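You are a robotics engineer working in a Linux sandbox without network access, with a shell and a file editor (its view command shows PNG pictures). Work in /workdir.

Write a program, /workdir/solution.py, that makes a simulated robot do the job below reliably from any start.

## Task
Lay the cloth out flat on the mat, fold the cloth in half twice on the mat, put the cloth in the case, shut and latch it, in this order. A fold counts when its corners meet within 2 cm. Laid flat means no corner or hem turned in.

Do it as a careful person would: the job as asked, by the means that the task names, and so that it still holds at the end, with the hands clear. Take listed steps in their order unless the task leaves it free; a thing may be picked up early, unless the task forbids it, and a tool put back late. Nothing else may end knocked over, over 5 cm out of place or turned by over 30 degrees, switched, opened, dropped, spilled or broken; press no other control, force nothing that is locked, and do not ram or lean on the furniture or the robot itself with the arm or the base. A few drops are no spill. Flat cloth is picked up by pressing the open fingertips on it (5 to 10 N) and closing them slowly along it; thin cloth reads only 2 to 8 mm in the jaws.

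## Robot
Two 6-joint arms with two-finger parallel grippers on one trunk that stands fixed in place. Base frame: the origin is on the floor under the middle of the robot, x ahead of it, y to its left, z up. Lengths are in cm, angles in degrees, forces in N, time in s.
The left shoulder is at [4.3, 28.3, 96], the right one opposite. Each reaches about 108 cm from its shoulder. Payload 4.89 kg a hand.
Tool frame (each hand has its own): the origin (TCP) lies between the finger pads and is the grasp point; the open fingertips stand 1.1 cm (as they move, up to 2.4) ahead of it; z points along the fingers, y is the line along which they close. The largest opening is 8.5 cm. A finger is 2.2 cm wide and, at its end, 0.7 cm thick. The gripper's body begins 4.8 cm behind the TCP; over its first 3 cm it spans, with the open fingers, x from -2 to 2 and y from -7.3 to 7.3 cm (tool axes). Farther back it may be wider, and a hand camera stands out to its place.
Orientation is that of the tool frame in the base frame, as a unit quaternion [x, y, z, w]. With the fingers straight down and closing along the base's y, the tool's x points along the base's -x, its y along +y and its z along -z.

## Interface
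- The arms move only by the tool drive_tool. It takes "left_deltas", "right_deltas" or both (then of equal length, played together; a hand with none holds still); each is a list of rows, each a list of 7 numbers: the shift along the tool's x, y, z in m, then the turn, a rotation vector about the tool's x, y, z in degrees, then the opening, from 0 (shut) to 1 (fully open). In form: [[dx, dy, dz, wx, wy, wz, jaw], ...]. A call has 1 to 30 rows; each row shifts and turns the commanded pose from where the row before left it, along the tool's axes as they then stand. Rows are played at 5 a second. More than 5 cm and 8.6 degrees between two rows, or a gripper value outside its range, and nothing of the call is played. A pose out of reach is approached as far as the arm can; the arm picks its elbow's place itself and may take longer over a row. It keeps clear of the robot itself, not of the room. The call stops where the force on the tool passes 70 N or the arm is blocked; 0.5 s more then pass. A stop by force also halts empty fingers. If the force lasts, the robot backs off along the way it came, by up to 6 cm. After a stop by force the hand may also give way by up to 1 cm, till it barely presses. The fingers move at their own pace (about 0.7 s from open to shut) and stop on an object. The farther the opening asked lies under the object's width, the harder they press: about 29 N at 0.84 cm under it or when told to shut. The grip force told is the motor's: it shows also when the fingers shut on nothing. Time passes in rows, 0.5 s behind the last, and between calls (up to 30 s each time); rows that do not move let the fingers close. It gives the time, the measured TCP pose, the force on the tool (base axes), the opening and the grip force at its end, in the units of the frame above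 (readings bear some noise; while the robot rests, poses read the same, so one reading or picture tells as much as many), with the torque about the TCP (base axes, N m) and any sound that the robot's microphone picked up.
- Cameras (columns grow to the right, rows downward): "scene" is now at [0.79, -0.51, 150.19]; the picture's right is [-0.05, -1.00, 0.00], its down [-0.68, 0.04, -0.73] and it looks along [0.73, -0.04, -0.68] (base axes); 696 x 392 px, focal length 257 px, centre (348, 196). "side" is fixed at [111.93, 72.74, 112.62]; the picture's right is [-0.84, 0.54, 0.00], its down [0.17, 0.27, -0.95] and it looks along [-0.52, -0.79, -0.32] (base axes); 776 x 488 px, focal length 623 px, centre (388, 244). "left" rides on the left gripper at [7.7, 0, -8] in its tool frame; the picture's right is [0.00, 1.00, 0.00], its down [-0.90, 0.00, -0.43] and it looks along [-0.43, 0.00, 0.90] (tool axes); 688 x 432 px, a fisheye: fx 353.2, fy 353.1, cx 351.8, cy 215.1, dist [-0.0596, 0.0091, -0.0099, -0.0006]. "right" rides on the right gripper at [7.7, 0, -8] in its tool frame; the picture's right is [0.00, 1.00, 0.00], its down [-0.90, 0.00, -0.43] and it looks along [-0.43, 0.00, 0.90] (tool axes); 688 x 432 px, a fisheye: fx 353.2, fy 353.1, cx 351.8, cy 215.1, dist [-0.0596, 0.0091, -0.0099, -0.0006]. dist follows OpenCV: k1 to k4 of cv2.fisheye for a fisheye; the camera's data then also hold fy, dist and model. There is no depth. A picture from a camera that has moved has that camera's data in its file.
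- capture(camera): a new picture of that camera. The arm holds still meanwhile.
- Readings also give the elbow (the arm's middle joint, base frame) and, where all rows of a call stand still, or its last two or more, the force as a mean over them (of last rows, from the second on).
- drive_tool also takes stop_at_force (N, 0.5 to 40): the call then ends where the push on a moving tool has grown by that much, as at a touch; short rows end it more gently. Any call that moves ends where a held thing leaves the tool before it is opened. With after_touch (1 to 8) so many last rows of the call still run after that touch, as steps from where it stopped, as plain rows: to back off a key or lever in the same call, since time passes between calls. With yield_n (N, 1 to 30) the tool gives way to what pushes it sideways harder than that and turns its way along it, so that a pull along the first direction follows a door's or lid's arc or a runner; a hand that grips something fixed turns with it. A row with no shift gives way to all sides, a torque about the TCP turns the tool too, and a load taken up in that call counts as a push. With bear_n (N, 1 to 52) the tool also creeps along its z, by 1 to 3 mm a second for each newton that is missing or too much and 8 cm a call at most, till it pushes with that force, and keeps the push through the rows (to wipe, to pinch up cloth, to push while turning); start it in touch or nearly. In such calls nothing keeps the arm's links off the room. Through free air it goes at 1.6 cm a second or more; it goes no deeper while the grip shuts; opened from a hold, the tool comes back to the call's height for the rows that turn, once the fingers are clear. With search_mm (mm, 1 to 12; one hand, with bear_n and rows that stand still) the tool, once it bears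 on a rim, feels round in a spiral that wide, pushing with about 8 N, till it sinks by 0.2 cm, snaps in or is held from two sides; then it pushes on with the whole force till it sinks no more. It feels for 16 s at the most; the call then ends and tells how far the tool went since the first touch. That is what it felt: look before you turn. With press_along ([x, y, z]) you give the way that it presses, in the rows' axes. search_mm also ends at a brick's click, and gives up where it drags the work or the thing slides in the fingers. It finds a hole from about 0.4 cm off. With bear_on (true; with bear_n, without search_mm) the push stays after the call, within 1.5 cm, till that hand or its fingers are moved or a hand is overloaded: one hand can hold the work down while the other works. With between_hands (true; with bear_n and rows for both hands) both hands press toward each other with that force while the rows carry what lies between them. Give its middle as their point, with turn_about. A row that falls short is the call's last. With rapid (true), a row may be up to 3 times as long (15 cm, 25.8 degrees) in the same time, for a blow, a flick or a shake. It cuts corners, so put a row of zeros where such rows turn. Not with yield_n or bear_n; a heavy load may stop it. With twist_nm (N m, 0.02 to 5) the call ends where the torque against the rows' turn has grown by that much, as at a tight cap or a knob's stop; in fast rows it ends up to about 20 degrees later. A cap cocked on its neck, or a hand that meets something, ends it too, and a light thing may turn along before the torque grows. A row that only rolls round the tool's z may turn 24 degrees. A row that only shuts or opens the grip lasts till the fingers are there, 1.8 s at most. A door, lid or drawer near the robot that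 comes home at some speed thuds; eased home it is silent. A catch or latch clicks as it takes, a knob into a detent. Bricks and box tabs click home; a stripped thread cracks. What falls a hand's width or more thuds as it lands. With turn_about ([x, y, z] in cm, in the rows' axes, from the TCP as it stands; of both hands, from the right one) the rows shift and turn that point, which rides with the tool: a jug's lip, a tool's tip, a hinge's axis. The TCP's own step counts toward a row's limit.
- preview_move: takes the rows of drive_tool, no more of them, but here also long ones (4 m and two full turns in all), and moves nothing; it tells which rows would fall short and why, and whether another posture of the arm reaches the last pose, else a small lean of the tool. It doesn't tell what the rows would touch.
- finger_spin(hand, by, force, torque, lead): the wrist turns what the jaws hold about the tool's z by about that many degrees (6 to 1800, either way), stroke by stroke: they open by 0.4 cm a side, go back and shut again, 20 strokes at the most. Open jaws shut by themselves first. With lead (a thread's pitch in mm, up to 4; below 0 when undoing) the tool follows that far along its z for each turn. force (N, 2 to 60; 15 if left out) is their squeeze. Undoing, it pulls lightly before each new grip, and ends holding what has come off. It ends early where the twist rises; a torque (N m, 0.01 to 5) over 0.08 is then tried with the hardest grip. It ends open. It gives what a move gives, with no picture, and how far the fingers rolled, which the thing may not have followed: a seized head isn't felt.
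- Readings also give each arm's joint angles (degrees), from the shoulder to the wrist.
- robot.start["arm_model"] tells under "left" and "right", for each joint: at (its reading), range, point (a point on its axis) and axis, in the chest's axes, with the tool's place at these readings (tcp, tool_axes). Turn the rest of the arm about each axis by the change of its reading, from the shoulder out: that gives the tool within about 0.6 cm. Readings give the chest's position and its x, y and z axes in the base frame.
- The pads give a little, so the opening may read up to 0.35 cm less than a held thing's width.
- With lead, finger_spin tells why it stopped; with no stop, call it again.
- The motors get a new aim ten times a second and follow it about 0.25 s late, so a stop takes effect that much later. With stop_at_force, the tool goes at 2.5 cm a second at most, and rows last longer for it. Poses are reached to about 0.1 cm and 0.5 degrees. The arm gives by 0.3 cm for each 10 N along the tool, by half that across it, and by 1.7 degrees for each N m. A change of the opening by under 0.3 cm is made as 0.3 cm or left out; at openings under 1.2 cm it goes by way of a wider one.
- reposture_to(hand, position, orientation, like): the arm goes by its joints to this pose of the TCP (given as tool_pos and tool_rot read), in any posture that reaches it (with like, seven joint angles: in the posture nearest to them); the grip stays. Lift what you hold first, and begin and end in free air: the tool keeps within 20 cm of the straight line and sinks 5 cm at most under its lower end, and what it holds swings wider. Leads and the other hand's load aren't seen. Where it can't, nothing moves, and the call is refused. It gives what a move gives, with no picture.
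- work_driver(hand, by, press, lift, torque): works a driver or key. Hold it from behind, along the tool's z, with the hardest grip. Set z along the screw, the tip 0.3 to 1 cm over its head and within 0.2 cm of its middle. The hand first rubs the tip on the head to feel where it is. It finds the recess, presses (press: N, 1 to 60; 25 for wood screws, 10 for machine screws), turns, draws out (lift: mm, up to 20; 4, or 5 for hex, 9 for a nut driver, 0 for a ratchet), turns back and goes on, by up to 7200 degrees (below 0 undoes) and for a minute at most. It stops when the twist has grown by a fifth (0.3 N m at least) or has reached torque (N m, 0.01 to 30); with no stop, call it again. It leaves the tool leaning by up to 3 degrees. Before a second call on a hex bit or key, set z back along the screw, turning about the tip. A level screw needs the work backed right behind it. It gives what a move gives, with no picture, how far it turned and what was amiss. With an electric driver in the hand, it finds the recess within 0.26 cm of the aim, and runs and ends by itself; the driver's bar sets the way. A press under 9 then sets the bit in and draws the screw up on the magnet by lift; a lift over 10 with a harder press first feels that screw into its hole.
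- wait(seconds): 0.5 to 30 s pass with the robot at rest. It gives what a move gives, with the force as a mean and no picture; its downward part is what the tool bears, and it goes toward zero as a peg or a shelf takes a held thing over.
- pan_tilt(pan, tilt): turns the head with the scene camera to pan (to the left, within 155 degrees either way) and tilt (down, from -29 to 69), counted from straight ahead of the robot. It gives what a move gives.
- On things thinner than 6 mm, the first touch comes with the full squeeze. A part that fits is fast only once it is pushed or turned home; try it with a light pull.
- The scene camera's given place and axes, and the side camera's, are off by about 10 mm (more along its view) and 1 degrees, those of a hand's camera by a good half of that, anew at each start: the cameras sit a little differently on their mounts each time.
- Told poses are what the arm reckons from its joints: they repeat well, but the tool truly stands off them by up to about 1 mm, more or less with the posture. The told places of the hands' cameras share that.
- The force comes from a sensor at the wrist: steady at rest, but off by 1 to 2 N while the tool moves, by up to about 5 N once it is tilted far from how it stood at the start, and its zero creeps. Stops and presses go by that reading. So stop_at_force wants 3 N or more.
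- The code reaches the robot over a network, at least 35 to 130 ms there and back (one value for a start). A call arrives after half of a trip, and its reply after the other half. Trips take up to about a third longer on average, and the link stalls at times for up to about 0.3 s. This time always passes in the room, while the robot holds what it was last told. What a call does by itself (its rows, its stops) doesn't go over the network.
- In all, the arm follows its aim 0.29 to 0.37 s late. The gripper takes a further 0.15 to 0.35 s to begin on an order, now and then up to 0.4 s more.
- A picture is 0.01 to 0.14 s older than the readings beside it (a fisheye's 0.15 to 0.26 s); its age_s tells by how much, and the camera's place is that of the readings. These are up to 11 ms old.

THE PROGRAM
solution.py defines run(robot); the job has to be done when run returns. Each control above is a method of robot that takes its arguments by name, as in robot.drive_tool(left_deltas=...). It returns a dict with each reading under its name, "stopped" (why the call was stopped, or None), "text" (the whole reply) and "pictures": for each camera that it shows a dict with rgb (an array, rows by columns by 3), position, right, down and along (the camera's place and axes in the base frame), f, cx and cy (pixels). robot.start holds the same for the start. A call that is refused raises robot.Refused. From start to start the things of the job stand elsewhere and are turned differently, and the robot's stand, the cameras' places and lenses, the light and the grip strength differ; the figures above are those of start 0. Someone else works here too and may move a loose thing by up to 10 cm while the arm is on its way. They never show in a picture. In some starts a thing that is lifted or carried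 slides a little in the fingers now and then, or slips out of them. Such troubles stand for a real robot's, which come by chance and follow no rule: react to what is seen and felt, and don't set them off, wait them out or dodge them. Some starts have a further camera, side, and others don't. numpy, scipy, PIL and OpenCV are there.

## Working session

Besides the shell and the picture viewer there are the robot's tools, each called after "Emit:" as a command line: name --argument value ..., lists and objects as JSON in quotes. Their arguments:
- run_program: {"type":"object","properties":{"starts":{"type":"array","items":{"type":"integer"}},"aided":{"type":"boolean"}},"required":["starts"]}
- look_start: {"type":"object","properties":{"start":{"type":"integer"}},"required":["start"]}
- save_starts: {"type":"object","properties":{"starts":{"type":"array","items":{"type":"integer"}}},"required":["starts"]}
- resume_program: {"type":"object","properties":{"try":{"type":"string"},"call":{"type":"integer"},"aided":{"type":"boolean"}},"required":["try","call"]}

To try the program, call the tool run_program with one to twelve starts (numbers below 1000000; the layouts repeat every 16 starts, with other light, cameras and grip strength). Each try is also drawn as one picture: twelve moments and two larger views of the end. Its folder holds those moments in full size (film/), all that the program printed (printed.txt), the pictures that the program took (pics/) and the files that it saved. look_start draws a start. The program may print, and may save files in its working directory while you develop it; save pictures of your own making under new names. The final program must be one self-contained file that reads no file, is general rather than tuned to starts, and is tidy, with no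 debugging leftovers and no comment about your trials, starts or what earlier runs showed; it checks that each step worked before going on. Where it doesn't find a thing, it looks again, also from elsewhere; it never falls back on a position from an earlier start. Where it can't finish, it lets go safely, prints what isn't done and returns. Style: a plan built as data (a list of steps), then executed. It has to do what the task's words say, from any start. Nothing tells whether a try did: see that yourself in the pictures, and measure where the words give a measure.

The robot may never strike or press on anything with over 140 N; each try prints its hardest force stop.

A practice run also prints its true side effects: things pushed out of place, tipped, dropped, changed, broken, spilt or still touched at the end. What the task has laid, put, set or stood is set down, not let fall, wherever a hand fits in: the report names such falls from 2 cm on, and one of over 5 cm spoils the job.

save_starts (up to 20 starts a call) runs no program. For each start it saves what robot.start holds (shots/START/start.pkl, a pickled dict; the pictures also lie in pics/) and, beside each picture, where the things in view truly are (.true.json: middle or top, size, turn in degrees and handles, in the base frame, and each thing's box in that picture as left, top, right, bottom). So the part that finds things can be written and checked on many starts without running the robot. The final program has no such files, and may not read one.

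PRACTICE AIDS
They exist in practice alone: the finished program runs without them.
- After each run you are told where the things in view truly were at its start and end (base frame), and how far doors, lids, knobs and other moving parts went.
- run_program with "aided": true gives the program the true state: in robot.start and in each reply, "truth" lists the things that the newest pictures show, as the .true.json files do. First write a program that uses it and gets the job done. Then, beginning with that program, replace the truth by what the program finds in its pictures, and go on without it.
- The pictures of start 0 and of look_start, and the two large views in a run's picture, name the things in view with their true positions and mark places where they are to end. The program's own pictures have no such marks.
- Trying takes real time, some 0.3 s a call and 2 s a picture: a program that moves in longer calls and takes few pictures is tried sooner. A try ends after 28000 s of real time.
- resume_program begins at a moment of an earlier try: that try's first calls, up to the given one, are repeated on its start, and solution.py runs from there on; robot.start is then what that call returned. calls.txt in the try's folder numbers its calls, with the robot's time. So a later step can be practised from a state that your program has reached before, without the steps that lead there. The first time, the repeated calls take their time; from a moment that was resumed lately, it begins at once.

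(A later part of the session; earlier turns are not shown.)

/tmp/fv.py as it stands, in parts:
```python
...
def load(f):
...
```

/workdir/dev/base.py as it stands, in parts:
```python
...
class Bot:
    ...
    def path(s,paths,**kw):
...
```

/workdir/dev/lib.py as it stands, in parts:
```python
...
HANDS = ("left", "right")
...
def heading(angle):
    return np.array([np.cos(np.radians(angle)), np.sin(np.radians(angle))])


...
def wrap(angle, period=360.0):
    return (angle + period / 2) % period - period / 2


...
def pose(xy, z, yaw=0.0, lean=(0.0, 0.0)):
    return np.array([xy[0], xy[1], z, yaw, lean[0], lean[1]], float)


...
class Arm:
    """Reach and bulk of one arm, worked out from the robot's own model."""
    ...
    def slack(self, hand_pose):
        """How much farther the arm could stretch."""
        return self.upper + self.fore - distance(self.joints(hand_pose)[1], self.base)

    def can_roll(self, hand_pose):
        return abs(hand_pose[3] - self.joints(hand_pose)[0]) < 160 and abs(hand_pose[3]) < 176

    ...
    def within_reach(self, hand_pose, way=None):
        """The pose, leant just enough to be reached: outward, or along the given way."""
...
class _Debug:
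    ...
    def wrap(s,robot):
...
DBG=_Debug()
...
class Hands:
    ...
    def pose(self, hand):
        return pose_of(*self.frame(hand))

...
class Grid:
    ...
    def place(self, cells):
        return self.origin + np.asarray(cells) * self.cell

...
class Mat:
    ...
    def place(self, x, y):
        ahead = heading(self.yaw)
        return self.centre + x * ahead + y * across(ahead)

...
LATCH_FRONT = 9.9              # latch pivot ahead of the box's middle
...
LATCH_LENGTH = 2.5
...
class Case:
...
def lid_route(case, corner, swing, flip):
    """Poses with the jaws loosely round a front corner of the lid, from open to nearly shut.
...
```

```bash
cd /workdir/dev; cat p7_spread.py p8_fold.py; cat dbg.py e60.py build.py off.py
```

```text
# ---------------------------------------------------------------- laying the cloth out

MARGIN = 2.0                   # from the mat's near edge to the laid cloth
CURLED = 1.0                   # a corner that stands so high would double over in the folding


def near_line(job):
    return MARGIN - job.mat.size[0] / 2


def trail_out(job):
    """Hang the cloth from the left hand and trail it toward the left; give its shape and far tip."""
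    hands, mat = job.hands, job.mat
    start, end = mat.place(-7, middle_line(job) - 13), mat.place(-7, middle_line(job) + 29)
    carry(job, {"left": [at_height(hands.pose("left"), mat.z + 28), pose(start, mat.z + 37, -90)]}, 18)
    hands.wait()
    carry(job, {"left": [pose(start + (0, 4), mat.z + 31, -90), pose(end - (0, 12), mat.z + 4, -90),
                         pose(end, mat.z + 1.5, -90)]}, 13)
    shape = look_at_cloth(job, end - (0, 27), ["right"])
    return shape, shape.contour[np.argmax(np.linalg.norm(shape.contour - end, axis=1))]


def lay_away(job, longest, drop):
    """Hang the cloth taut between both hands and trail it onto the table, away from the robot."""
    start, end, y = near_line(job) - 4.5, near_line(job) + drop, middle_line(job)
    hang_abreast(job, (start, y, drop + 2, 0), min(hand_span(job), longest - 6))
    span = pull_taut(job, longest)
    carry(job, abreast(job, [(start + 3, y, drop - 4, 0), (end - 7, y, 4, 0), (end, y, 1.5, 0)], span), 10)


def lay_toward(job):
    """Hang the cloth by the hem that is held and trail it onto the mat, toward the robot."""
    hem, side, y = near_line(job), job.side, middle_line(job) / 8
    hang_abreast(job, (hem + side + 5, y, side + 0.5, 20), hand_span(job))
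    span = pull_taut(job, max(side - 2, hand_span(job) + 0.5))
    carry(job, abreast(job, [(hem + side, y, side - 6, 25), (hem + 10, y, 4.5, 42), (hem + 2, y, 1.3, 48)], span), 9)
    slip_off(job, -heading(job.mat.yaw), *HANDS)


def lay_on_mat(job):
    """Lift the cloth clear, however it is held, trail it onto the mat and let go."""
    hands, held = job.hands, job.hands.busy()
    now = {hand: hands.pose(hand) for hand in held}
    shift = job.mat.place(-8, middle_line(job)) - np.mean([step[:2] for step in now.values()], axis=0)
    hands.go({hand: [at_height(step, job.safe_z + 4), *(
        pose(step[:2] + shift + (ahead, 0), job.mat.z + height, step[3], step[4:] / 2)
        for ahead, height in ((0, 33), (3, 22), (12, 4)))] for hand, step in now.items()})
    let_go(job, *held)
    job.rise(*held)


def fetch(job, shape):
    """Bring back a cloth that lies far to the right or in the case, by a spot that is clear of the walls."""
    walls = np.abs(outside_hull(shape.points, job.case.box_corners()[:, :2]))
    depths = cv2.distanceTransform(shape.mask.astype(np.uint8), cv2.DIST_L2, 3)[shape.mask] * shape.grid.cell
    point = shape.points[np.argmax(np.minimum(walls - 3, depths))]
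    grip = Grip(job, "right", point, heading(job.case.yaw + 90), facing=wrap(job.case.yaw - 180))
    if grip.yaw is None:
        raise Trouble("the cloth is out of reach")
    job.rest("left")
    job.travel({"right": shifted(grip.stance(grip.width), z=10)}, {"right": grip.width})
    if not close_grips(job, {"right": grip}):
        raise Trouble("the fingers did not get hold of the cloth")
    lay_on_mat(job)


def first_tip(job, shape):
    """A tip that the left hand can pinch; after a setback, another one."""
    tips = [tip for tip in shape.tips()
            if job.mat.local(tip)[0] > job.brink + 2 and pinch_at(job, "left", tip, shape.inward(tip))]
    if tips:
        return tips[job.setbacks % min(len(tips), 3)]
    return shape.contour[np.argmin(np.linalg.norm(shape.contour - job.hands.arm["left"].base[:2], axis=1))]


def open_up(job, shape):
    """From a heap to a cloth that lies open, with a free hem toward the robot.

    Trailed from any point, the cloth's far tip is a corner; trailed from that, the opposite one.
    Held at these two and trailed again, it is a triangle whose apex is a neighbour of both.
    """
    hands = job.hands
    tip = first_tip(job, shape)
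    for enough in (0.87, 0.85, 0.75):
        job.rest("right")
        take_tip(job, "left", shape, tip)
        shape, tip = trail_out(job)
        DBG.log("LENGTH", round(distance(tip, hands.pose("left")[:2]), 1))  #DBG
        if distance(tip, hands.pose("left")[:2]) > enough * job.side:
            break
        let_go(job, "left")
    else:
        raise Trouble("no corner of the cloth came free")
    take_tip(job, "right", shape, tip)
    lay_away(job, 1.3 * job.side, 0.82 * job.side)
    let_go(job, "left")
    held = hands.pose("right")[:2]
    shape = look_at_cloth(job, held + (-10, 17), ["left"])
    apex = shape.contour[np.argmin(shape.contour[:, 0])]
    if shape.area < 0.75 * job.side ** 2 and distance(apex, held) > 0.62 * job.side:
        carry(job, {"right": pose(held, job.mat.z + 1.5, hands.pose("right")[3], (0, 22))})    # room for the other wrist
        take_tip(job, "left", shape, apex, thickest=0.275)
        lay_away(job, job.side - 2, job.side - 2)
        let_go(job, "left")
    let_go(job, "right")


def near_hem(job, shape):
    """The left and right ends of a long, straight stretch of outline that faces the robot, or None."""
    left, right = shape.corners()[[0, 3]]
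    along, offsets = unit(left - right) * np.sign(left[1] - right[1]), shape.contour - right
    ways = offsets[np.abs(offsets @ across(along)) < 1.8] @ along
    if not len(ways) or not 0.75 * job.side < np.ptp(ways) < job.side + 3:
        return None
    ends = right + np.outer([ways.max(), ways.min()], along)
    DBG.log("hem?", ends.ravel(), round(distance(*ends), 1), "bulge", round(shape.gaps(np.linspace(*ends, 20)).max(), 1))  #DBG
    on_table = job.mat.local(ends)[:, 0].min() > job.brink + 0.3
    return ends if on_table and shape.gaps(np.linspace(*ends, 20)).max() < 2.5 else None


def blunt_corners(job, shape):
    """Corners of an open cloth that are turned in a little: each one's place, way inward and depth."""
    corners = shape.corners()
    sides = side_lengths(corners)
    whole = np.abs(sides - job.side) < 1.8
    square = whole[3] and np.abs(outside_hull(shape.contour, corners)).mean() < 0.5
    return [(corner, unit(corners[index - 2] - corner), gap)
            for index, (corner, gap) in enumerate(zip(corners, shape.gaps(corners)))
            if BLUNT < gap < 3 and square and (whole.all() or index in (0, 3))]


def spread_cloth(job):
    """Lay the cloth out flat on the mat."""
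    shape = current_shape(job)
    done = []
    while True:
        leniency = 1 + 0.1 * max(len(done) - 4, 0)
        flat = lies_flat(job, shape, leniency)
        if flat and highest_corner(job, shape, range(4)) < CURLED * leniency ** 2:
            break
        if len(done) > 14:
            raise Trouble("the cloth would not lie flat")
        layings = [deed for deed in done if deed != "ironed"]
        openness = shape.area / job.side ** 2
        hem = near_hem(job, shape) if openness > (0.56 if "opened" in layings[-2:] or not done else 0.75) else None
        blunt = blunt_corners(job, shape) if openness > 0.9 else []
        turn_over = flat or done[-1:] == ["ironed"] and any(inward[0] > 0 for _, inward, _ in blunt)
        DBG.log("CHOOSE", done, round(openness, 2), hem is not None, len(blunt))  #DBG
        if distance(shape.middle, job.case.centre) < 20 or shape.middle[1] < -32:
            fetch(job, shape)
            done.append("fetched")
        elif hem is None or (job.retries > 1 and not done) or (layings[-2:] == ["away", "away"] and openness < 0.9):
            open_up(job, shape)
            done.append("opened")
        elif blunt and not flat and done[-1:] != ["ironed"]:
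            for corner, inward, gap in blunt:
                hand = "left" if inward[1] < 0 else "right"
                job.rest(OTHER[hand])
                iron(job, {hand: (corner, inward)}, min(2 * gap + 2.5, 7))
            done.append("ironed")
        elif distance(*hem) > job.side - 2 and layings[-2:] != ["toward", "toward"] and not turn_over:
            take_hem(job, shape, hem)
            lay_toward(job)
            done.append("toward")
        else:
            take_hem(job, shape, hem, HEM_INSET if distance(*hem) > job.side - 2 else min(4.0, (distance(*hem) - 16) / 2))
            lay_away(job, job.side - 2, job.side - 2)
            let_go(job, *HANDS)
            done.append("away")
        shape = look_at_cloth(job, job.mat.place(-3, middle_line(job) / 2))
    job.side, job.shape = side_lengths(shape.corners()).mean(), shape


# ---------------------------------------------------------------- folding and stowing

CREASE_INSET = 2.0             # from the cloth's side to the finger that pinches its middle line
PINCH_HELD = 1.85              # how much of each half a pinch takes into the jaws
END_INSETS = {"left": 1.6, "right": 2.4}    # from the strip's crease and hems to the fingers that take its end
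END_HELD = 2.4                 # how far behind the strip's free end those fingers lay the other one
END_ASIDE = 1.4                # and how far from its hems the right ones do
STACK_HELD = 1.8               # how much of the folded cloth is in the jaws on its way to the case
TOW_LENGTH = 11.0              # from the towed corner to the point about which the folded cloth swings
TOW_ANGLE = 50.0               # how far off its diagonal it is pulled while it is to turn
STACK_OVERHANG = 2.05          # how far it is towed over the table's edge


def fold_over(job):
    """Hang the cloth by the edge that is held, trail half of it onto the mat, and lay that edge on the free one."""
    mat, span, hem, y = job.mat, hand_span(job), near_line(job), min(middle_line(job) - 4, 6)
    far = hem + job.side - 1.5
    hang_abreast(job, (hem + 3, y, job.side + 1, 0), span)
    comb = [(x, y, height, -15) for x, height in combing(job, job.side - END_HELD)]
    carry(job, abreast(job, comb[:2], span), 10); DBG.photo(job); DBG.cloth("hanging"); comb = comb[2:]  #DBG
    carry(job, abreast(job, [*comb, (far, y, 5, 0)], span), 10)
    carry(job, abreast(job, [(hem + 19, y, 8.5, 0), (hem + 13, y, 9.5, 8)], span), 9)

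    views = job.eyes.look(*HANDS)
    lower = Shape(job, views, Grid(mat.place(hem, y), (14, 44), 0.1))
    ends = lower.quad()[[0, 3]]
    DBG.cloth("half laid"); DBG.log("ends", ends.ravel(), [job.hands.pose(h)[:3] for h in HANDS]); DBG.top("hemboth", lower.grid, mat.z + 0.2, views, ends)  #DBG
    if abs(distance(*ends) - job.side / 2) > 2.2:
        raise Trouble("the free edge does not lie straight")
    along = unit(ends[0] - ends[1])
    inward = -across(along)
    middle = ends[1] + (END_ASIDE + span / 2) * along + END_HELD * inward
    carry(job, {hand: [hem_pose(job, hand, middle + SIDE[hand] * span / 2 * along + back * inward, height, lean, span, inward)
                       for back, height, lean in ((5, 6.5, 38), (1.2, 3.6, 48), (0, 1.9, 50))] for hand in HANDS}, 7)
    DBG.cloth("over"); DBG.log("hands", [job.hands.pose(h)[:3] for h in HANDS])  #DBG
    slip_off(job, -inward, *HANDS)
    DBG.photo(job); DBG.cloth("laid")  #DBG
    job.shape = look_at_cloth(job, middle + (job.side / 4 - END_HELD) * inward)


def halves(shape, point, ahead, length):
    """How far the cloth reaches from a point toward the near and the far hem, each about so far away."""
    return np.array([way @ (shape.edge_near(point + length * way, -way) - point) for way in (-ahead, ahead)])


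def pinch_middle(job, shape):
    """Pinch the flat cloth at both ends of its middle line, so that both halves are equally long."""
    corners = shape.corners()
    ends = {"left": corners[:2].mean(axis=0), "right": corners[2:].mean(axis=0)}
    along = unit(ends["left"] - ends["right"])
    ahead = -across(along)

    def grips_at(points):
        return {hand: Grip(job, hand, point, ahead, facing=90) for hand, point in points.items()}

    points = {hand: end - SIDE[hand] * CREASE_INSET * along for hand, end in ends.items()}
    for hand, close in look_closely(job, grips_at(points), 36).items():
        outward = SIDE[hand] * along
        point = close.edge_near(ends[hand], -outward) - CREASE_INSET * outward
        near, far = halves(close, point, ahead, job.side / 2)
        DBG.log("  halves", hand, round(near, 2), round(far, 2), point - points[hand]); DBG.top("middle", close.grid, job.mat.z, close.views, [point])  #DBG
        points[hand] = point + ((far - near) / 2 + 0.1) * ahead    # the near half will lie outside the bend
    grips = grips_at(points)
    close_grips(job, grips)
    DBG.cloth("pinched")  #DBG
    try:
        for hand, view in zip(HANDS, job.eyes.look(*HANDS)):
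            point = job.hands.pose(hand)[:2]
            close = Shape(job, [view], Grid(point, 36, 0.1))
            DBG.top("pinched", close.grid, job.mat.z, close.views, [point])  #DBG
            lengths = halves(close, point - 3 * SIDE[hand] * along, ahead, job.side / 2 - 2.3)
            DBG.log("  halves after", hand, point, lengths)  #DBG
            if job.hands.thickness(hand) < 0.175 or np.ptp(lengths) > 0.85 + 0.04 * job.setbacks:
                raise Trouble("the fingers did not take the cloth by its very middle")
    except Trouble:
        put_back(job, grips)
        raise


def by_crease(job, *stations):
    """Routes for both hands on the crease, through stations (x, y, height, turn) over the mat."""
    span = hand_span(job)
    routes = {hand: [] for hand in HANDS}
    for x, y, height, turn in stations:
        line = heading(job.mat.yaw + 90 + turn)
        steps = {hand: pose(job.mat.place(x, y) + SIDE[hand] * span / 2 * line, job.mat.z + height, job.mat.yaw + 90 + turn)
                 for hand in HANDS}
        leans = [job.hands.arm[hand].within_reach(step, line) - step for hand, step in steps.items()]
        for hand in HANDS:
            routes[hand].append(steps[hand] + sum(leans))    # leaning alike keeps the wrists apart
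    return routes


def fold_first(job):
    """Lift the cloth by its middle line, so that it hangs in half, and trail it onto the mat."""
    shape = current_shape(job)
    pinch_middle(job, shape)
    (x, y), hem, drop = job.mat.local(shape.middle), near_line(job), job.side / 2 - PINCH_HELD
    line = middle_line(job) / 3
    carry(job, by_crease(job, (x, y, drop + 2, 0)), 8)
    DBG.cloth("lifted"); DBG.photo(job)  #DBG
    comb = [(x, line, height, 0) for x, height in combing(job, drop)]
    carry(job, by_crease(job, *comb[:2]), 8); DBG.cloth("before comb"); DBG.photo(job); comb = comb[2:]  #DBG
    carry(job, by_crease(job, *comb, (hem + 16, line, 0.8, 0)), 8)
    job.hands.wait(1.5)
    DBG.cloth("fold 1"); DBG.photo(job)  #DBG
    turn_strip(job)


def strip_line(job):
    """The y in the mat's axes at which the strip is laid end on, so that the left hand reaches its far end upright."""
    return np.interp(job.mat.place(job.brink, 0)[0], (58, 63), (14, 19)) - job.mat.centre[1]


def turn_strip(job):
    """Lift the strip by its crease, turn it end on with the better smoothed half below, and draw that end over the edge."""
    hands, drop = job.hands, job.side / 2 - PINCH_HELD
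    x, y = job.mat.local((hands.pose("left") + hands.pose("right"))[:2] / 2)
    inner, outer = job.brink + 0.7 + job.side / 2, job.brink - OVERHANG + 0.2 + job.side / 2
    line = strip_line(job) + job.side / 4 - PINCH_HELD
    lifted, hanging = np.array([x - 2, y, drop + 2, 0]), np.array([inner, line - 22, drop + 1.5, -90])
    carry(job, by_crease(job, (x, y, 5, 0), lifted), 8)
    DBG.cloth("lifted"); DBG.photo(job)  #DBG
    carry(job, by_crease(job, *np.linspace(lifted, hanging, 7)[1:]), 10)
    DBG.cloth("turned"); DBG.photo(job)  #DBG
    grazing = ((21.5, drop - 0.1), (15.9, drop - 1.3), (11, drop - 5), (6.5, 3), (4, 0.8))
    carry(job, by_crease(job, *((inner, line - short, height, -90) for short, height in grazing)), 7)
    DBG.cloth("down"); DBG.photo(job)  #DBG
    carry(job, by_crease(job, (outer, line, 0.8, -90)), 5)
    DBG.cloth("drawn")  #DBG
    hands.go(by_crease(job, (outer, line + 1.2, 1.0, -90)), 3, dict.fromkeys(HANDS, 3.0))
    hands.go(by_crease(job, (outer, line + 4, 1.6, -90), (outer, line + 4.5, 8, -90)), 6)
    DBG.cloth("released"); DBG.photo(job)  #DBG
    job.rise(*HANDS)


def fold_second(job):
    """Fold the strip's near end onto the far one."""
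    places = {hand: strip_line(job) + SIDE[hand] * (job.side / 4 - END_INSETS[hand]) for hand in HANDS}
    job.rest("right")
    job.travel({hand: at_height(route[0], job.mat.z + 12) for hand, route in at_brink(job, places, (7, 2, 5)).items()})
    places, _ = view_overhang(job, places, END_INSETS)
    places["left"] = max(places["left"], places["right"] + 9.3)
    if not any(grip_overhang(job, places, 0.175) for _ in range(2)):
        raise Trouble("the fingers did not get hold of both layers")
    fold_over(job)
    DBG.store("folded", job, job.shape.views)  #DBG
    if not corners_meet(job, job.shape, 3) or job.mat.overhang(job.shape.contour).max() > 0:
        raise Trouble("the corners do not meet on the mat")
    job.rest("left")
    if highest_corner(job, job.shape, [3]) > 1.9:
        raise Trouble("a corner stands up from the others")


def tow_to_brink(job, shape):
    """Tow the folded cloth round by its closed corner, till its first crease juts over the table's edge.

    It follows the hand like a trailer, and no layer shifts.  Give the y of that crease's middle.
    """
    hands, mat = job.hands, job.mat
    corners = shape.corners()
    inward = unit(corners[3] - corners[1])

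    def straddle(corner):
        return {"right": Grip(job, "right", corner + 1.5 * inward, across(inward), 6.2, facing=45)}

    close = look_closely(job, straddle(corners[1]))["right"]
    if close.gaps(corners[1:2])[0] > 1.8 or close.tip_near(corners[1], 3.0) is None:
        raise Trouble("the cloth is no longer where it was")
    grips = straddle(corners[1])
    if not close_grips(job, grips):
        put_back(job, grips)
        raise Trouble("the fingers did not get hold of the corner")
    point, route = grips["right"].point, []
    yaws, turn = np.linspace(grips["right"].yaw, mat.yaw + 140, 9, retstep=True)
    for yaw in yaws[1:]:
        point = point + heading(yaw - turn / 2 + TOW_ANGLE) * np.radians(turn) * TOW_LENGTH / heading(TOW_ANGLE)[1]
        route.append(pose(point, mat.z + 0.6, yaw))
    slant = mat.place(-1, 0.7) - mat.place(0, 0)    # pulled this way, it hardly turns
    point = point + (mat.local(point)[0] - job.brink - 3) * slant
    carry(job, {"right": [*route, pose(point, mat.z + 0.6, mat.yaw + 136)]}, 6)
    for overhang in (STACK_OVERHANG / 2, STACK_OVERHANG):
        crease = mat.place(*(mat.local(point) + (-1.1, 1.1 - job.side / 4)))
        close = Shape(job, job.eyes.look("right"), Grid(crease, 12, 0.1), mat.z + 0.3)
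        x, y = mat.local(close.edge_near(crease, heading(mat.yaw)))
        point = point + (x - job.brink + overhang) * slant
        DBG.top("crease", close.grid, mat.z + 0.3, close.views, [crease, mat.place(x, y)]); DBG.cloth("near brink"); DBG.log("crease at", round(job.brink - x, 2))  #DBG
        carry(job, {"right": pose(point, mat.z + 0.6, mat.yaw + 136)}, 4)
    hands.play({"right": [hands.pose("right")] * 4}, {"right": [1.5, 3, 4.5, 6]})
    hands.go({"right": shifted(hands.pose("right"), z=9)})
    DBG.cloth("towed"); DBG.photo(job)  #DBG
    return y + 1


def take_stack(job, y):
    """Take all layers of the folded cloth by the crease that juts over the table's edge, and let it hang."""
    places = {"right": y}
    job.hands.go({"right": at_height(at_brink(job, places, (7, 2, 5))["right"][0], job.mat.z + 10)})
    places, _ = view_overhang(job, places, {"right": job.side / 4})
    if not any(grip_overhang(job, places, height=0.5) for _ in range(2)):
        raise Trouble("the fingers did not get hold of the folded cloth")
    ahead = heading(job.mat.yaw)
    carry(job, {"right": [pose(job.mat.place(job.brink + x, places["right"]), job.mat.z + height, job.mat.yaw + 90, lean * ahead)
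                          for x, height, lean in ((2, 6, 42), (7, 11, 15), (10, 16, 0))]}, 8)
    DBG.cloth("hanging"); DBG.photo(job)  #DBG


def lay_in_case(job):
    """Trail the hanging cloth over the far wall into the case, and wipe the held edge down."""
    hands = job.hands

    def inside(back, height, lean=0.0):
        tail = heading(job.case.yaw - 90)
        return pose(job.case.centre + back * tail, job.case.z + 0.4 + height, wrap(job.case.yaw - 180), lean * tail)

    start = STACK_HELD + 0.6 - job.side / 4
    carry(job, {"right": [at_height(hands.pose("right"), job.safe_z - 6), at_height(inside(12, 0), job.safe_z - 6)]})
    if not case_is_in_place(job):
        find_case(job)
        carry(job, {"right": [at_height(inside(12, 0), job.safe_z)]})
    carry(job, {"right": [inside(12, 14.5, 5), inside(start + 6.5, 8.5, 15)]}, 7)
    DBG.photo(job); DBG.cloth("over the wall")  #DBG
    carry(job, {"right": [inside(start + 2, 5, 18), inside(start, 1.3, 14)]}, 6)
    DBG.photo(job); DBG.cloth("set down")  #DBG
    hands.go({"right": inside(start - 0.5, 1.5, 9)}, 3, {"right": 1.6})
    hands.go({"right": [inside(start - 1.5, 1.8, 0), inside(start - 1.5, 9)]}, 5)
    DBG.photo(job)  #DBG


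def stow_cloth(job):
    """Put the folded cloth in the case."""
    shape = current_shape(job)
    job.rest("left")
    find_case(job)
    take_stack(job, tow_to_brink(job, shape))
    lay_in_case(job)
    case, views = job.case, []
    for turn in (180, 90):
        job.travel({"right": job.view_pose(case.centre, 30, wrap(case.yaw - turn))}, {"right": FULL_OPENING})
        views += job.eyes.look("right")
    shape = Shape(job, views, Grid(case.centre, 30, 0.12), case.z + 0.6)
    DBG.cloth("stowed"); DBG.store("stowed", job, views); DBG.top("stowed", shape.grid, case.z + .6, shape.views, [], [case.box_corners()[[0, 2, 6, 4]]])  #DBG
    if shape.area < 0.15 * job.side ** 2 or outside_hull(shape.contour, case.box_corners()[:, :2]).max() > 0.5:
        raise Trouble("the cloth does not lie in the case")
    if not corners_meet(job, shape, 1):
        raise Trouble("the cloth has come unfolded in the case")
import os, pickle, time
np.set_printoptions(precision=2, suppress=True, linewidth=200)
class TimeUp(Exception): pass
def pick():
    for i in range(999):
        try: os.close(os.open('/tmp/lock%d'%i,os.O_CREAT|os.O_EXCL)); return i
        except FileExistsError: pass
class _Debug:
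    def __init__(s): s.f=None; s.n=0; s.views=[]; s.t=0; s.truth={}; s.t0=time.time(); s.calls=0
    def log(s,*a):
        if s.f is None: s.f=open('log.txt','w')
        print('[%d %.0fs]'%(s.calls,s.t),*a,file=s.f,flush=True)
    def drive(s,h,opt):
        r=h.reading; s.t=r['time_s']
        extra=[l for l in r['text'].split('\n') if any(w in l for w in ('sound','heard','click','thud','short'))]
        s.log('  drive',opt or '',' | '.join('%s %s w%.2f F%s'%(k[0],np.round(h.pose(k),1),h.width(k),np.round(h.force(k),1)) for k in HANDS),(r['stopped'] or '')[:90],extra or '')
    def view(s,v):
        s.log('  view',v.camera,len(s.views)); s.views.append(v)
        if len(s.views)>12: s.views[-13]=None
        pickle.dump((v.camera,v.picture,v.tool_axes,v.position,v.axes,dict(s.truth)),open('view%03d.pkl'%(len(s.views)-1),'wb')) if s.keep else None
    keep=False
    def store(s,name,job,views):
        pickle.dump(dict(views=[(v.camera,v.picture,v.tool_axes,v.position,v.axes,v.kinds) for v in views],truth=dict(s.truth),mat=dict(job.mat.__dict__),case=dict(job.case.__dict__),side=job.side,brink=job.brink),open('%s_%d.pkl'%(name,s.calls),'wb'))
    def wrap(s,robot):
        class W:
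            def __getattr__(w,k):
                a=getattr(robot,k)
                if k in('start','Refused'): return a
                def f(**kw):
                    if s.t>s.limit: s.log('TIME LIMIT'); raise TimeUp()
                    r=a(**kw); s.calls+=1
                    for t in r.get('truth') or []: s.truth.setdefault(t['name'],{}).update(t)
                    return r
                return f
        for t in robot.start.get('truth') or []: s.truth.setdefault(t['name'],{}).update(t)
        return W()
    def cloth(s,tag=''):
        t=s.truth.get('cloth')
        if t: s.log('TRUE cloth',tag,t['own_corners'],'top',t['top_z'],s.gaps())
    def gaps(s):
        t=s.truth.get('cloth')
        if not t: return ''
        K=np.array(t['own_corners']); return 'd01,12,23,30,02,13=%s open %.2f'%(np.round([distance(K[a],K[b]) for a,b in((0,1),(1,2),(2,3),(3,0),(0,2),(1,3))],1),t['lies_open'])
    def save(s,name,img):
        s.n+=1; cv2.imwrite('d%03d_%s.jpg'%(s.n,name),img); s.log('  saved d%03d_%s'%(s.n,name))
    def top(s,name,grid,z,views,marks=(),lines=()):
        ims=[]
        for v in views:
            im=v.from_above(grid,z,np.ascontiguousarray(v.picture['rgb'][:,:,::-1]))
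            px=lambda p:tuple(int(round(x)) for x in ((np.asarray(p[:2])-grid.origin)/grid.cell)[::-1])
            for l in lines: cv2.polylines(im,[np.array([px(p) for p in l])],True,(255,255,255),1)
            t=s.truth.get('cloth')
            if t:
                for p in t['own_corners']: cv2.circle(im,px(p),4,(0,255,0),1)
            for p in marks: cv2.drawMarker(im,px(p),(0,0,255),cv2.MARKER_CROSS,9,1)
            ims.append(im[::-1,::-1])
        s.save(name,np.hstack(ims))
    stop_at=99; most=99; limit=1e9
    loop=False
    def next(s,i): return 3 if s.loop and i==7 else i
    def stop(s,i): return i>=s.stop_at
    def give_up(s,n): return n>=s.most
    def photo(s,job,cam=None):
        if cam: im=job.robot.capture(camera=cam)['pictures'][cam]['rgb'][60:,100:600,::-1]
        else:
            try:
                p=job.robot.capture(camera='side')['pictures']['side']; v=View('side',p); c=np.array(s.truth['cloth']['centre']) if 'cloth' in s.truth else np.append(job.mat.centre,80)
                x,y=np.clip(v.pixels(c).astype(int),(130,130),(640,355)); im=p['rgb'][y-130:y+130,x-130:x+130,::-1]
            except Exception: im=job.robot.capture(camera='scene')['pictures']['scene']['rgb'][20:320,190:500,::-1]
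        s.save('photo',np.ascontiguousarray(im))
    def state(s,job,name):
        d={k:v for k,v in job.__dict__.items() if k not in('robot','hands','eyes','shape')}
        for k in('mat','case','home'):
            if d.get(k) is not None: d[k]=dict(d[k].__dict__)
        pickle.dump(dict(d=d,cast=job.eyes.cast,error=job.eyes.error,model=job.robot.start['arm_model'],opening=job.hands.opening,empty=job.hands.empty,calls=s.calls),open('state_%s_%d.pkl'%(name,s.calls),'wb'))
    def load(s,robot,path):
        st=pickle.load(open(path,'rb')); robot.start['arm_model']=st['model']; s.calls=st['calls']
        if 'left_tool_pos' not in robot.start: robot.start.update(robot.wait(seconds=.5))
        job=Job(robot); job.__dict__.update(st['d'])
        for k,c in(('mat',Mat),('case',Case),('home',Case)):
            if st['d'].get(k) is not None: setattr(job,k,c(**st['d'][k]))
        job.eyes.cast,job.eyes.error=st['cast'],st['error']; job.hands.opening=st['opening']; job.hands.empty=st['empty']
        return job
DBG=_Debug()




def run(robot):
    DBG.limit=1250
    try: execute(Job(DBG.wrap(robot)))
    except TimeUp: print('time up')
import sys,glob,os
os.chdir('/workdir/dev')
final=sys.argv[1]=='final'
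parts=sorted(glob.glob('p[0-9]_*.py'))
src=[open(p).read() for p in parts]
if final:
    out=''.join(l for l in ''.join(src).splitlines(True) if '#DBG' not in l).rstrip()+'\n'
    assert 'DBG' not in out
else:
    out=src[0]+open('dbg.py').read()+''.join(src[1:])+'\n'+(open(sys.argv[1]).read() if sys.argv[1]!='lib' else '')
compile(out,'s','exec')
open('/workdir/dev/lib.py' if sys.argv[1]=='lib' else '/workdir/solution.py','w').write(out)
import sys; sys.path.insert(0,'/workdir/dev')
from lib import *
import glob,json
from types import SimpleNamespace
pal=np.array([[0,0,0],[90,90,90],[60,100,160],[200,80,30],[0,230,255],[150,160,0]],np.uint8)
def offjob(path):
    st=pickle.load(open(path,'rb')); j=SimpleNamespace(**st['d']); j.st=st
    for k,c in(('mat',Mat),('case',Case),('home',Case)):
        if st['d'].get(k) is not None: setattr(j,k,c(**st['d'][k]))
    return j
def offview(job,f):
    cam=f.split('_')[-1][:-4]; p=json.load(open(f[:-4]+'.json')); p['rgb']=cv2.imread(f)[:,:,::-1]
    A=np.column_stack([p[k] for k in('right','down','along')]); B=np.array([[0,1,0],[-.903,0,-.43],[-.43,0,.903]]).T
    v=View(cam,p,A@B.T if cam in HANDS else None); v.mount(job.st['error'][cam]); v.kinds=classify(p['rgb'],job.st['cast'][cam]); return v
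def picmap(d):
    import os
    calls=[int(l.split()[0]) for l in open(d+'/calls.txt') if 'capture' in l]
    pics=sorted((p for p in glob.glob(d+'/pics/*.png') if not os.path.basename(p).startswith('000_')),key=lambda p:int(os.path.basename(p).split('_')[0]))
    if len(calls)!=len(pics): print('mismatch',d,len(calls),len(pics))
    return dict(zip(calls,pics))
```

```bash
cd /workdir/dev; python3 build.py lib; ls /workdir/shots/10 /workdir/shots/10/pics; python3 - <<'E'
import json,glob
for s in range(16):
    seen={}
    for f in glob.glob(f'/workdir/shots/{s}/pics/*.true.json'):
        d=json.load(open(f))
        d=d if isinstance(d,list) else d.get('things',d)
        for t in d: seen.setdefault(t['name'],{}).update(t)
    if s==0: print(seen)
    c=seen['case']; print(s,c.get('centre',c.get('middle')),c.get('yaw',c.get('turn')), seen.get('mat',{}).get('centre'))
E
```

```text
/workdir/shots/10:
pics
start.pkl

/workdir/shots/10/pics:
000_left.json
000_left.png
000_left.true.json
000_right.json
000_right.png
000_right.true.json
000_scene.json
000_scene.png
000_scene.true.json
000_side.json
000_side.png
000_side.true.json
{'cloth': {'name': 'cloth', 'centre': [77.1, 34.0, 75.6], 'corners': [[73.2, 43.3, 74.1], [67.6, 35.0, 74.1], [72.6, 26.4, 74.1], [87.3, 34.7, 74.1]], 'top_z': 80.4, 'own_corners': [[87.3, 34.7, 74.1], [80.0, 28.3, 74.1], [67.6, 35.0, 74.1], [73.2, 43.3, 74.1]], 'lies_open': 0.3, 'box': [384, 210, 496, 320]}, 'mat': {'name': 'mat', 'top': [81.0, 0.0, 74.2], 'size': [35.0, 35.0], 'yaw': -90.0}, 'case': {'name': 'case', 'top': [83.3, -41.7, 74.4], 'size': [18.0, 18.0], 'yaw': 172.0}, 'case latch': {'name': 'case latch', 'centre': [84.8, -30.5, 78.4], 'handles': [[84.9, -29.6, 78.7]], 'moves': 'turns', 'axis': [-0.99, 0.13, 0.0], 'pivot': [84.6, -31.9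, 77.8], 'now': 75.0, 'shut_open': [0.0, 75.0], 'box': [80, 291, 94, 315]}}
0 None 172.0 None
1 [75.9, -33.4, 76.9] 7.0 None
2 [85.2, -30.9, 77.1] 68.0 None
3 [85.9, -28.9, 77.0] 127.0 None
4 None 162.0 None
5 [77.0, -27.8, 77.0] 7.0 None
6 [70.9, -46.0, 76.9] -7.0 None
7 [74.4, -43.2, 77.0] -4.0 None
8 [81.2, -37.5, 76.9] 84.0 None
9 [87.3, -31.6, 76.9] 165.0 None
10 [84.5, -29.5, 77.0] -41.0 None
11 [81.4, -31.8, 77.0] -122.0 None
12 [74.2, -32.7, 76.9] 1.0 None
13 [84.3, -28.7, 77.0] 61.0 None
14 [82.3, -41.9, 76.9] -64.0 None
15 [81.0, -29.9, 77.1] 136.0 None
```

```bash
cd /workdir/dev; cat > /tmp/feas.py <<'E'
import sys; sys.path.insert(0,'/workdir/dev')
from lib import *
import json,glob
from types import SimpleNamespace
DBG.log=lambda *a:None
def truth(s):
    seen={}
    for f in glob.glob(f'/workdir/shots/{s}/pics/*.true.json'):
        d=json.load(open(f))
        for t in d: seen.setdefault(t['name'],{}).update(t)
    return seen
def setup(s):
    t=truth(s); c=t['case']; p=c.get('centre') or c['top']
    st=pickle.load(open(f'/workdir/shots/{s}/start.pkl','rb'))
    m=t['mat']; mp=m.get('top') or m['centre']
    arms={h:Arm(h,st) for h in HANDS}
    return Case(np.array(p[:2]),c['yaw']-90,74.1), Mat(np.array(mp[:2]),0,np.array([35,35.]),74.2), arms
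if __name__=='__main__':
  for s in range(32):
    case,mat,arms=setup(s); arm=arms['right']
    opts=[(sw,co,fl,round(min(arm.slack(p) for p in lid_route(case,co,sw,fl)),1)) for sw in (0,45,90,120) for co in (-1,1) for fl in (-1,1) if all(arm.can_roll(p) for p in lid_route(case,co,sw,fl))]
    ok=[o for o in opts if o[3]>2]
    yaw=wrap(case.yaw,180)
    start=arm.within_reach(pose(case.place(LATCH_FRONT+LATCH_LENGTH+2.4),case.z+.9,yaw),heading(yaw))
    print(s,case.centre,round(wrap(case.yaw)),mat.centre,'first',ok[:1],'n',len(ok),'best',max(opts,key=lambda o:o[3]),'latch lean',start[4:].round(0),round(arm.slack(start),1))
E
python3 /tmp/feas.py
```

```text
Traceback (most recent call last):
  File "/tmp/feas.py", line 20, in <module>
    case,mat,arms=setup(s); arm=arms['right']
                  ~~~~~^^^
  File "/tmp/feas.py", line 13, in setup
    t=truth(s); c=t['case']; p=c.get('centre') or c['top']
  File "/tmp/feas.py", line 10, in truth
    for t in d: seen.setdefault(t['name'],{}).update(t)
                                ~^^^^^^^^
TypeError: string indices must be integers, not 'str'
```

```bash
cd /workdir; for d in runs/*_start*; do if [ -f $d/log.txt ] && grep -q "STEP shut the lid" $d/log.txt; then s=${d##*start}; echo "$d L$((s%16)) $(grep -c 'STEP shut the lid' $d/log.txt) latch:$(grep -c 'STEP latch' $d/log.txt) clear:$(grep -c 'STEP bring' $d/log.txt) $(sed -n '/STEP shut the lid/,$p' $d/log.txt | grep TROUBLE | head -3 | cut -c1-80 | tr '\n' ' ')"; fi; done | sort -k2,2V
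```

```text
runs/075_start32 L0 1 latch:1 clear:1 
runs/096_start48 L0 1 latch:1 clear:1 
runs/105_start131 L3 1 latch:1 clear:1 
runs/105_start132 L4 1 latch:1 clear:1 
runs/089_start53 L5 1 latch:1 clear:1 
runs/096_start53 L5 1 latch:1 clear:1 
runs/096_start55 L7 1 latch:1 clear:1 
runs/096_start56 L8 1 latch:1 clear:1 
runs/105_start136 L8 1 latch:1 clear:1 
runs/065_start9 L9 1 latch:1 clear:1 
runs/105_start138 L10 21 latch:0 clear:0 [336 661s] TROUBLE the lid is out of reach [343 673s] TROUBLE the lid is out of reach [350 684s] TROUBLE the lid is out of reach 
runs/096_start59 L11 1 latch:1 clear:1 
runs/096_start60 L12 1 latch:0 clear:0 
runs/096_start61 L13 1 latch:1 clear:1 
runs/096_start63 L15 1 latch:1 clear:1 
```

```bash
cd /workdir/dev; sed -i "s/        for t in d: seen/        d=d if isinstance(d,list) else d['things']\n        for t in d: seen/" /tmp/feas.py; python3 /tmp/feas.py
```

```text
0 [ 83.3 -41.7] 82 [81.  0.] first [(0, 1, -1, np.float64(11.5))] n 4 best (45, 1, -1, np.float64(18.0)) latch lean [0. 0.] 11.8
1 [ 75.9 -33.4] -83 [81.  0.] first [(0, -1, 1, np.float64(21.1))] n 5 best (45, -1, 1, np.float64(21.9)) latch lean [0. 0.] 20.7
2 [ 85.2 -30.9] -22 [ 81. -10.] first [(90, -1, 1, np.float64(14.5))] n 2 best (120, -1, 1, np.float64(20.7)) latch lean [ 6. -3.] 2.4
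3 [ 85.9 -28.9] 37 [81.  0.] first [(90, 1, -1, np.float64(12.0))] n 2 best (120, 1, -1, np.float64(19.0)) latch lean [7. 5.] 2.0
4 [ 87.  -20.8] 72 [81.  0.] first [(45, 1, -1, np.float64(9.4))] n 3 best (120, 1, -1, np.float64(16.6)) latch lean [2. 7.] 2.0
5 [ 77.  -27.8] -83 [86.  0.] first [(0, -1, 1, np.float64(18.9))] n 5 best (0, -1, 1, np.float64(18.9)) latch lean [0. 0.] 19.9
6 [ 70.9 -46. ] -97 [81.  0.] first [(0, -1, 1, np.float64(25.7))] n 5 best (0, -1, 1, np.float64(25.7)) latch lean [0. 0.] 27.0
7 [ 74.4 -43.2] -94 [ 81. -20.] first [(0, -1, 1, np.float64(22.8))] n 5 best (0, -1, 1, np.float64(22.8)) latch lean [0. 0.] 23.5
8 [ 81.2 -37.5] -6 [81. -5.] first [(90, -1, 1, np.float64(7.5))] n 3 best (120, -1, 1, np.float64(19.0)) latch lean [0. 0.] 2.5
9 [ 87.3 -31.6] 75 [81.  0.] first [(45, 1, -1, np.float64(16.4))] n 3 best (90, 1, -1, np.float64(16.6)) latch lean [0. 0.] 3.9
10 [ 84.5 -29.5] -131 [86. -5.] first [] n 0 best (0, -1, -1, np.float64(-0.5)) latch lean [0. 0.] 23.9
11 [ 81.4 -31.8] 148 [ 81. -10.] first [(0, 1, -1, np.float64(2.6))] n 6 best (0, 1, -1, np.float64(2.6)) latch lean [0. 0.] 27.4
12 [ 74.2 -32.7] -89 [81. 10.] first [(0, -1, 1, np.float64(21.4))] n 5 best (0, -1, 1, np.float64(21.4)) latch lean [0. 0.] 24.0
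13 [ 84.3 -28.7] -29 [81.  0.] first [(90, -1, 1, np.float64(19.3))] n 2 best (120, -1, 1, np.float64(21.4)) latch lean [ 3. -1.] 2.2
14 [ 82.3 -41.9] -154 [81.  0.] first [] n 0 best (0, -1, -1, np.float64(-0.7)) latch lean [0. 0.] 29.5
15 [ 81.  -29.9] 46 [ 81. -10.] first [(45, 1, -1, np.float64(4.3))] n 3 best (120, 1, -1, np.float64(24.5)) latch lean [0. 0.] 4.2
16 [ 83.4 -41.3] 82 [81.  0.] first [(0, 1, -1, np.float64(11.2))] n 4 best (45, 1, -1, np.float64(17.9)) latch lean [0. 0.] 11.6
17 [ 75.9 -33.4] -83 [81.  0.] first [(0, -1, 1, np.float64(21.1))] n 5 best (45, -1, 1, np.float64(21.9)) latch lean [0. 0.] 20.7
18 [ 84.8 -30.7] -22 [ 81. -10.] first [(90, -1, 1, np.float64(14.9))] n 2 best (120, -1, 1, np.float64(21.0)) latch lean [ 6. -2.] 2.3
19 [ 85.9 -28.9] 37 [81.  0.] first [(90, 1, -1, np.float64(12.0))] n 2 best (120, 1, -1, np.float64(19.0)) latch lean [8. 6.] 2.4
20 [ 87.1 -20.4] 72 [81.  0.] first [(45, 1, -1, np.float64(9.1))] n 3 best (120, 1, -1, np.float64(16.5)) latch lean [2. 8.] 2.1
21 [ 77.  -27.8] -83 [86.  0.] first [(0, -1, 1, np.float64(18.9))] n 5 best (0, -1, 1, np.float64(18.9)) latch lean [0. 0.] 19.9
22 [ 70.9 -46. ] -97 [81.  0.] first [(0, -1, 1, np.float64(25.6))] n 5 best (0, -1, 1, np.float64(25.6)) latch lean [0. 0.] 26.9
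23 [ 74.4 -43.2] -94 [ 81. -20.] first [(0, -1, 1, np.float64(22.8))] n 5 best (0, -1, 1, np.float64(22.8)) latch lean [0. 0.] 23.5
24 [ 81.2 -37.5] -6 [81. -5.] first [(90, -1, 1, np.float64(7.5))] n 3 best (120, -1, 1, np.float64(19.0)) latch lean [0. 0.] 2.5
25 [ 87.2 -32. ] 75 [81.  0.] first [(45, 1, -1, np.float64(16.5))] n 3 best (90, 1, -1, np.float64(16.6)) latch lean [0. 0.] 4.1
26 [ 84.5 -29.5] -131 [86. -5.] first [] n 0 best (0, -1, -1, np.float64(-0.5)) latch lean [0. 0.] 24.0
27 [ 81.4 -31.8] 148 [ 81. -10.] first [(0, 1, -1, np.float64(2.6))] n 6 best (0, 1, -1, np.float64(2.6)) latch lean [0. 0.] 27.4
28 [ 74.2 -32.7] -89 [81. 10.] first [(0, -1, 1, np.float64(21.4))] n 5 best (0, -1, 1, np.float64(21.4)) latch lean [0. 0.] 24.1
29 [ 84.3 -28.7] -29 [81.  0.] first [(90, -1, 1, np.float64(19.3))] n 2 best (120, -1, 1, np.float64(21.4)) latch lean [ 3. -1.] 2.2
30 [ 82.3 -41.9] -154 [81.  0.] first [] n 0 best (0, -1, -1, np.float64(-0.7)) latch lean [0. 0.] 29.5
31 [ 81.  -29.9] 46 [ 81. -10.] first [(45, 1, -1, np.float64(4.3))] n 3 best (120, 1, -1, np.float64(24.5)) latch lean [0. 0.] 4.2
```

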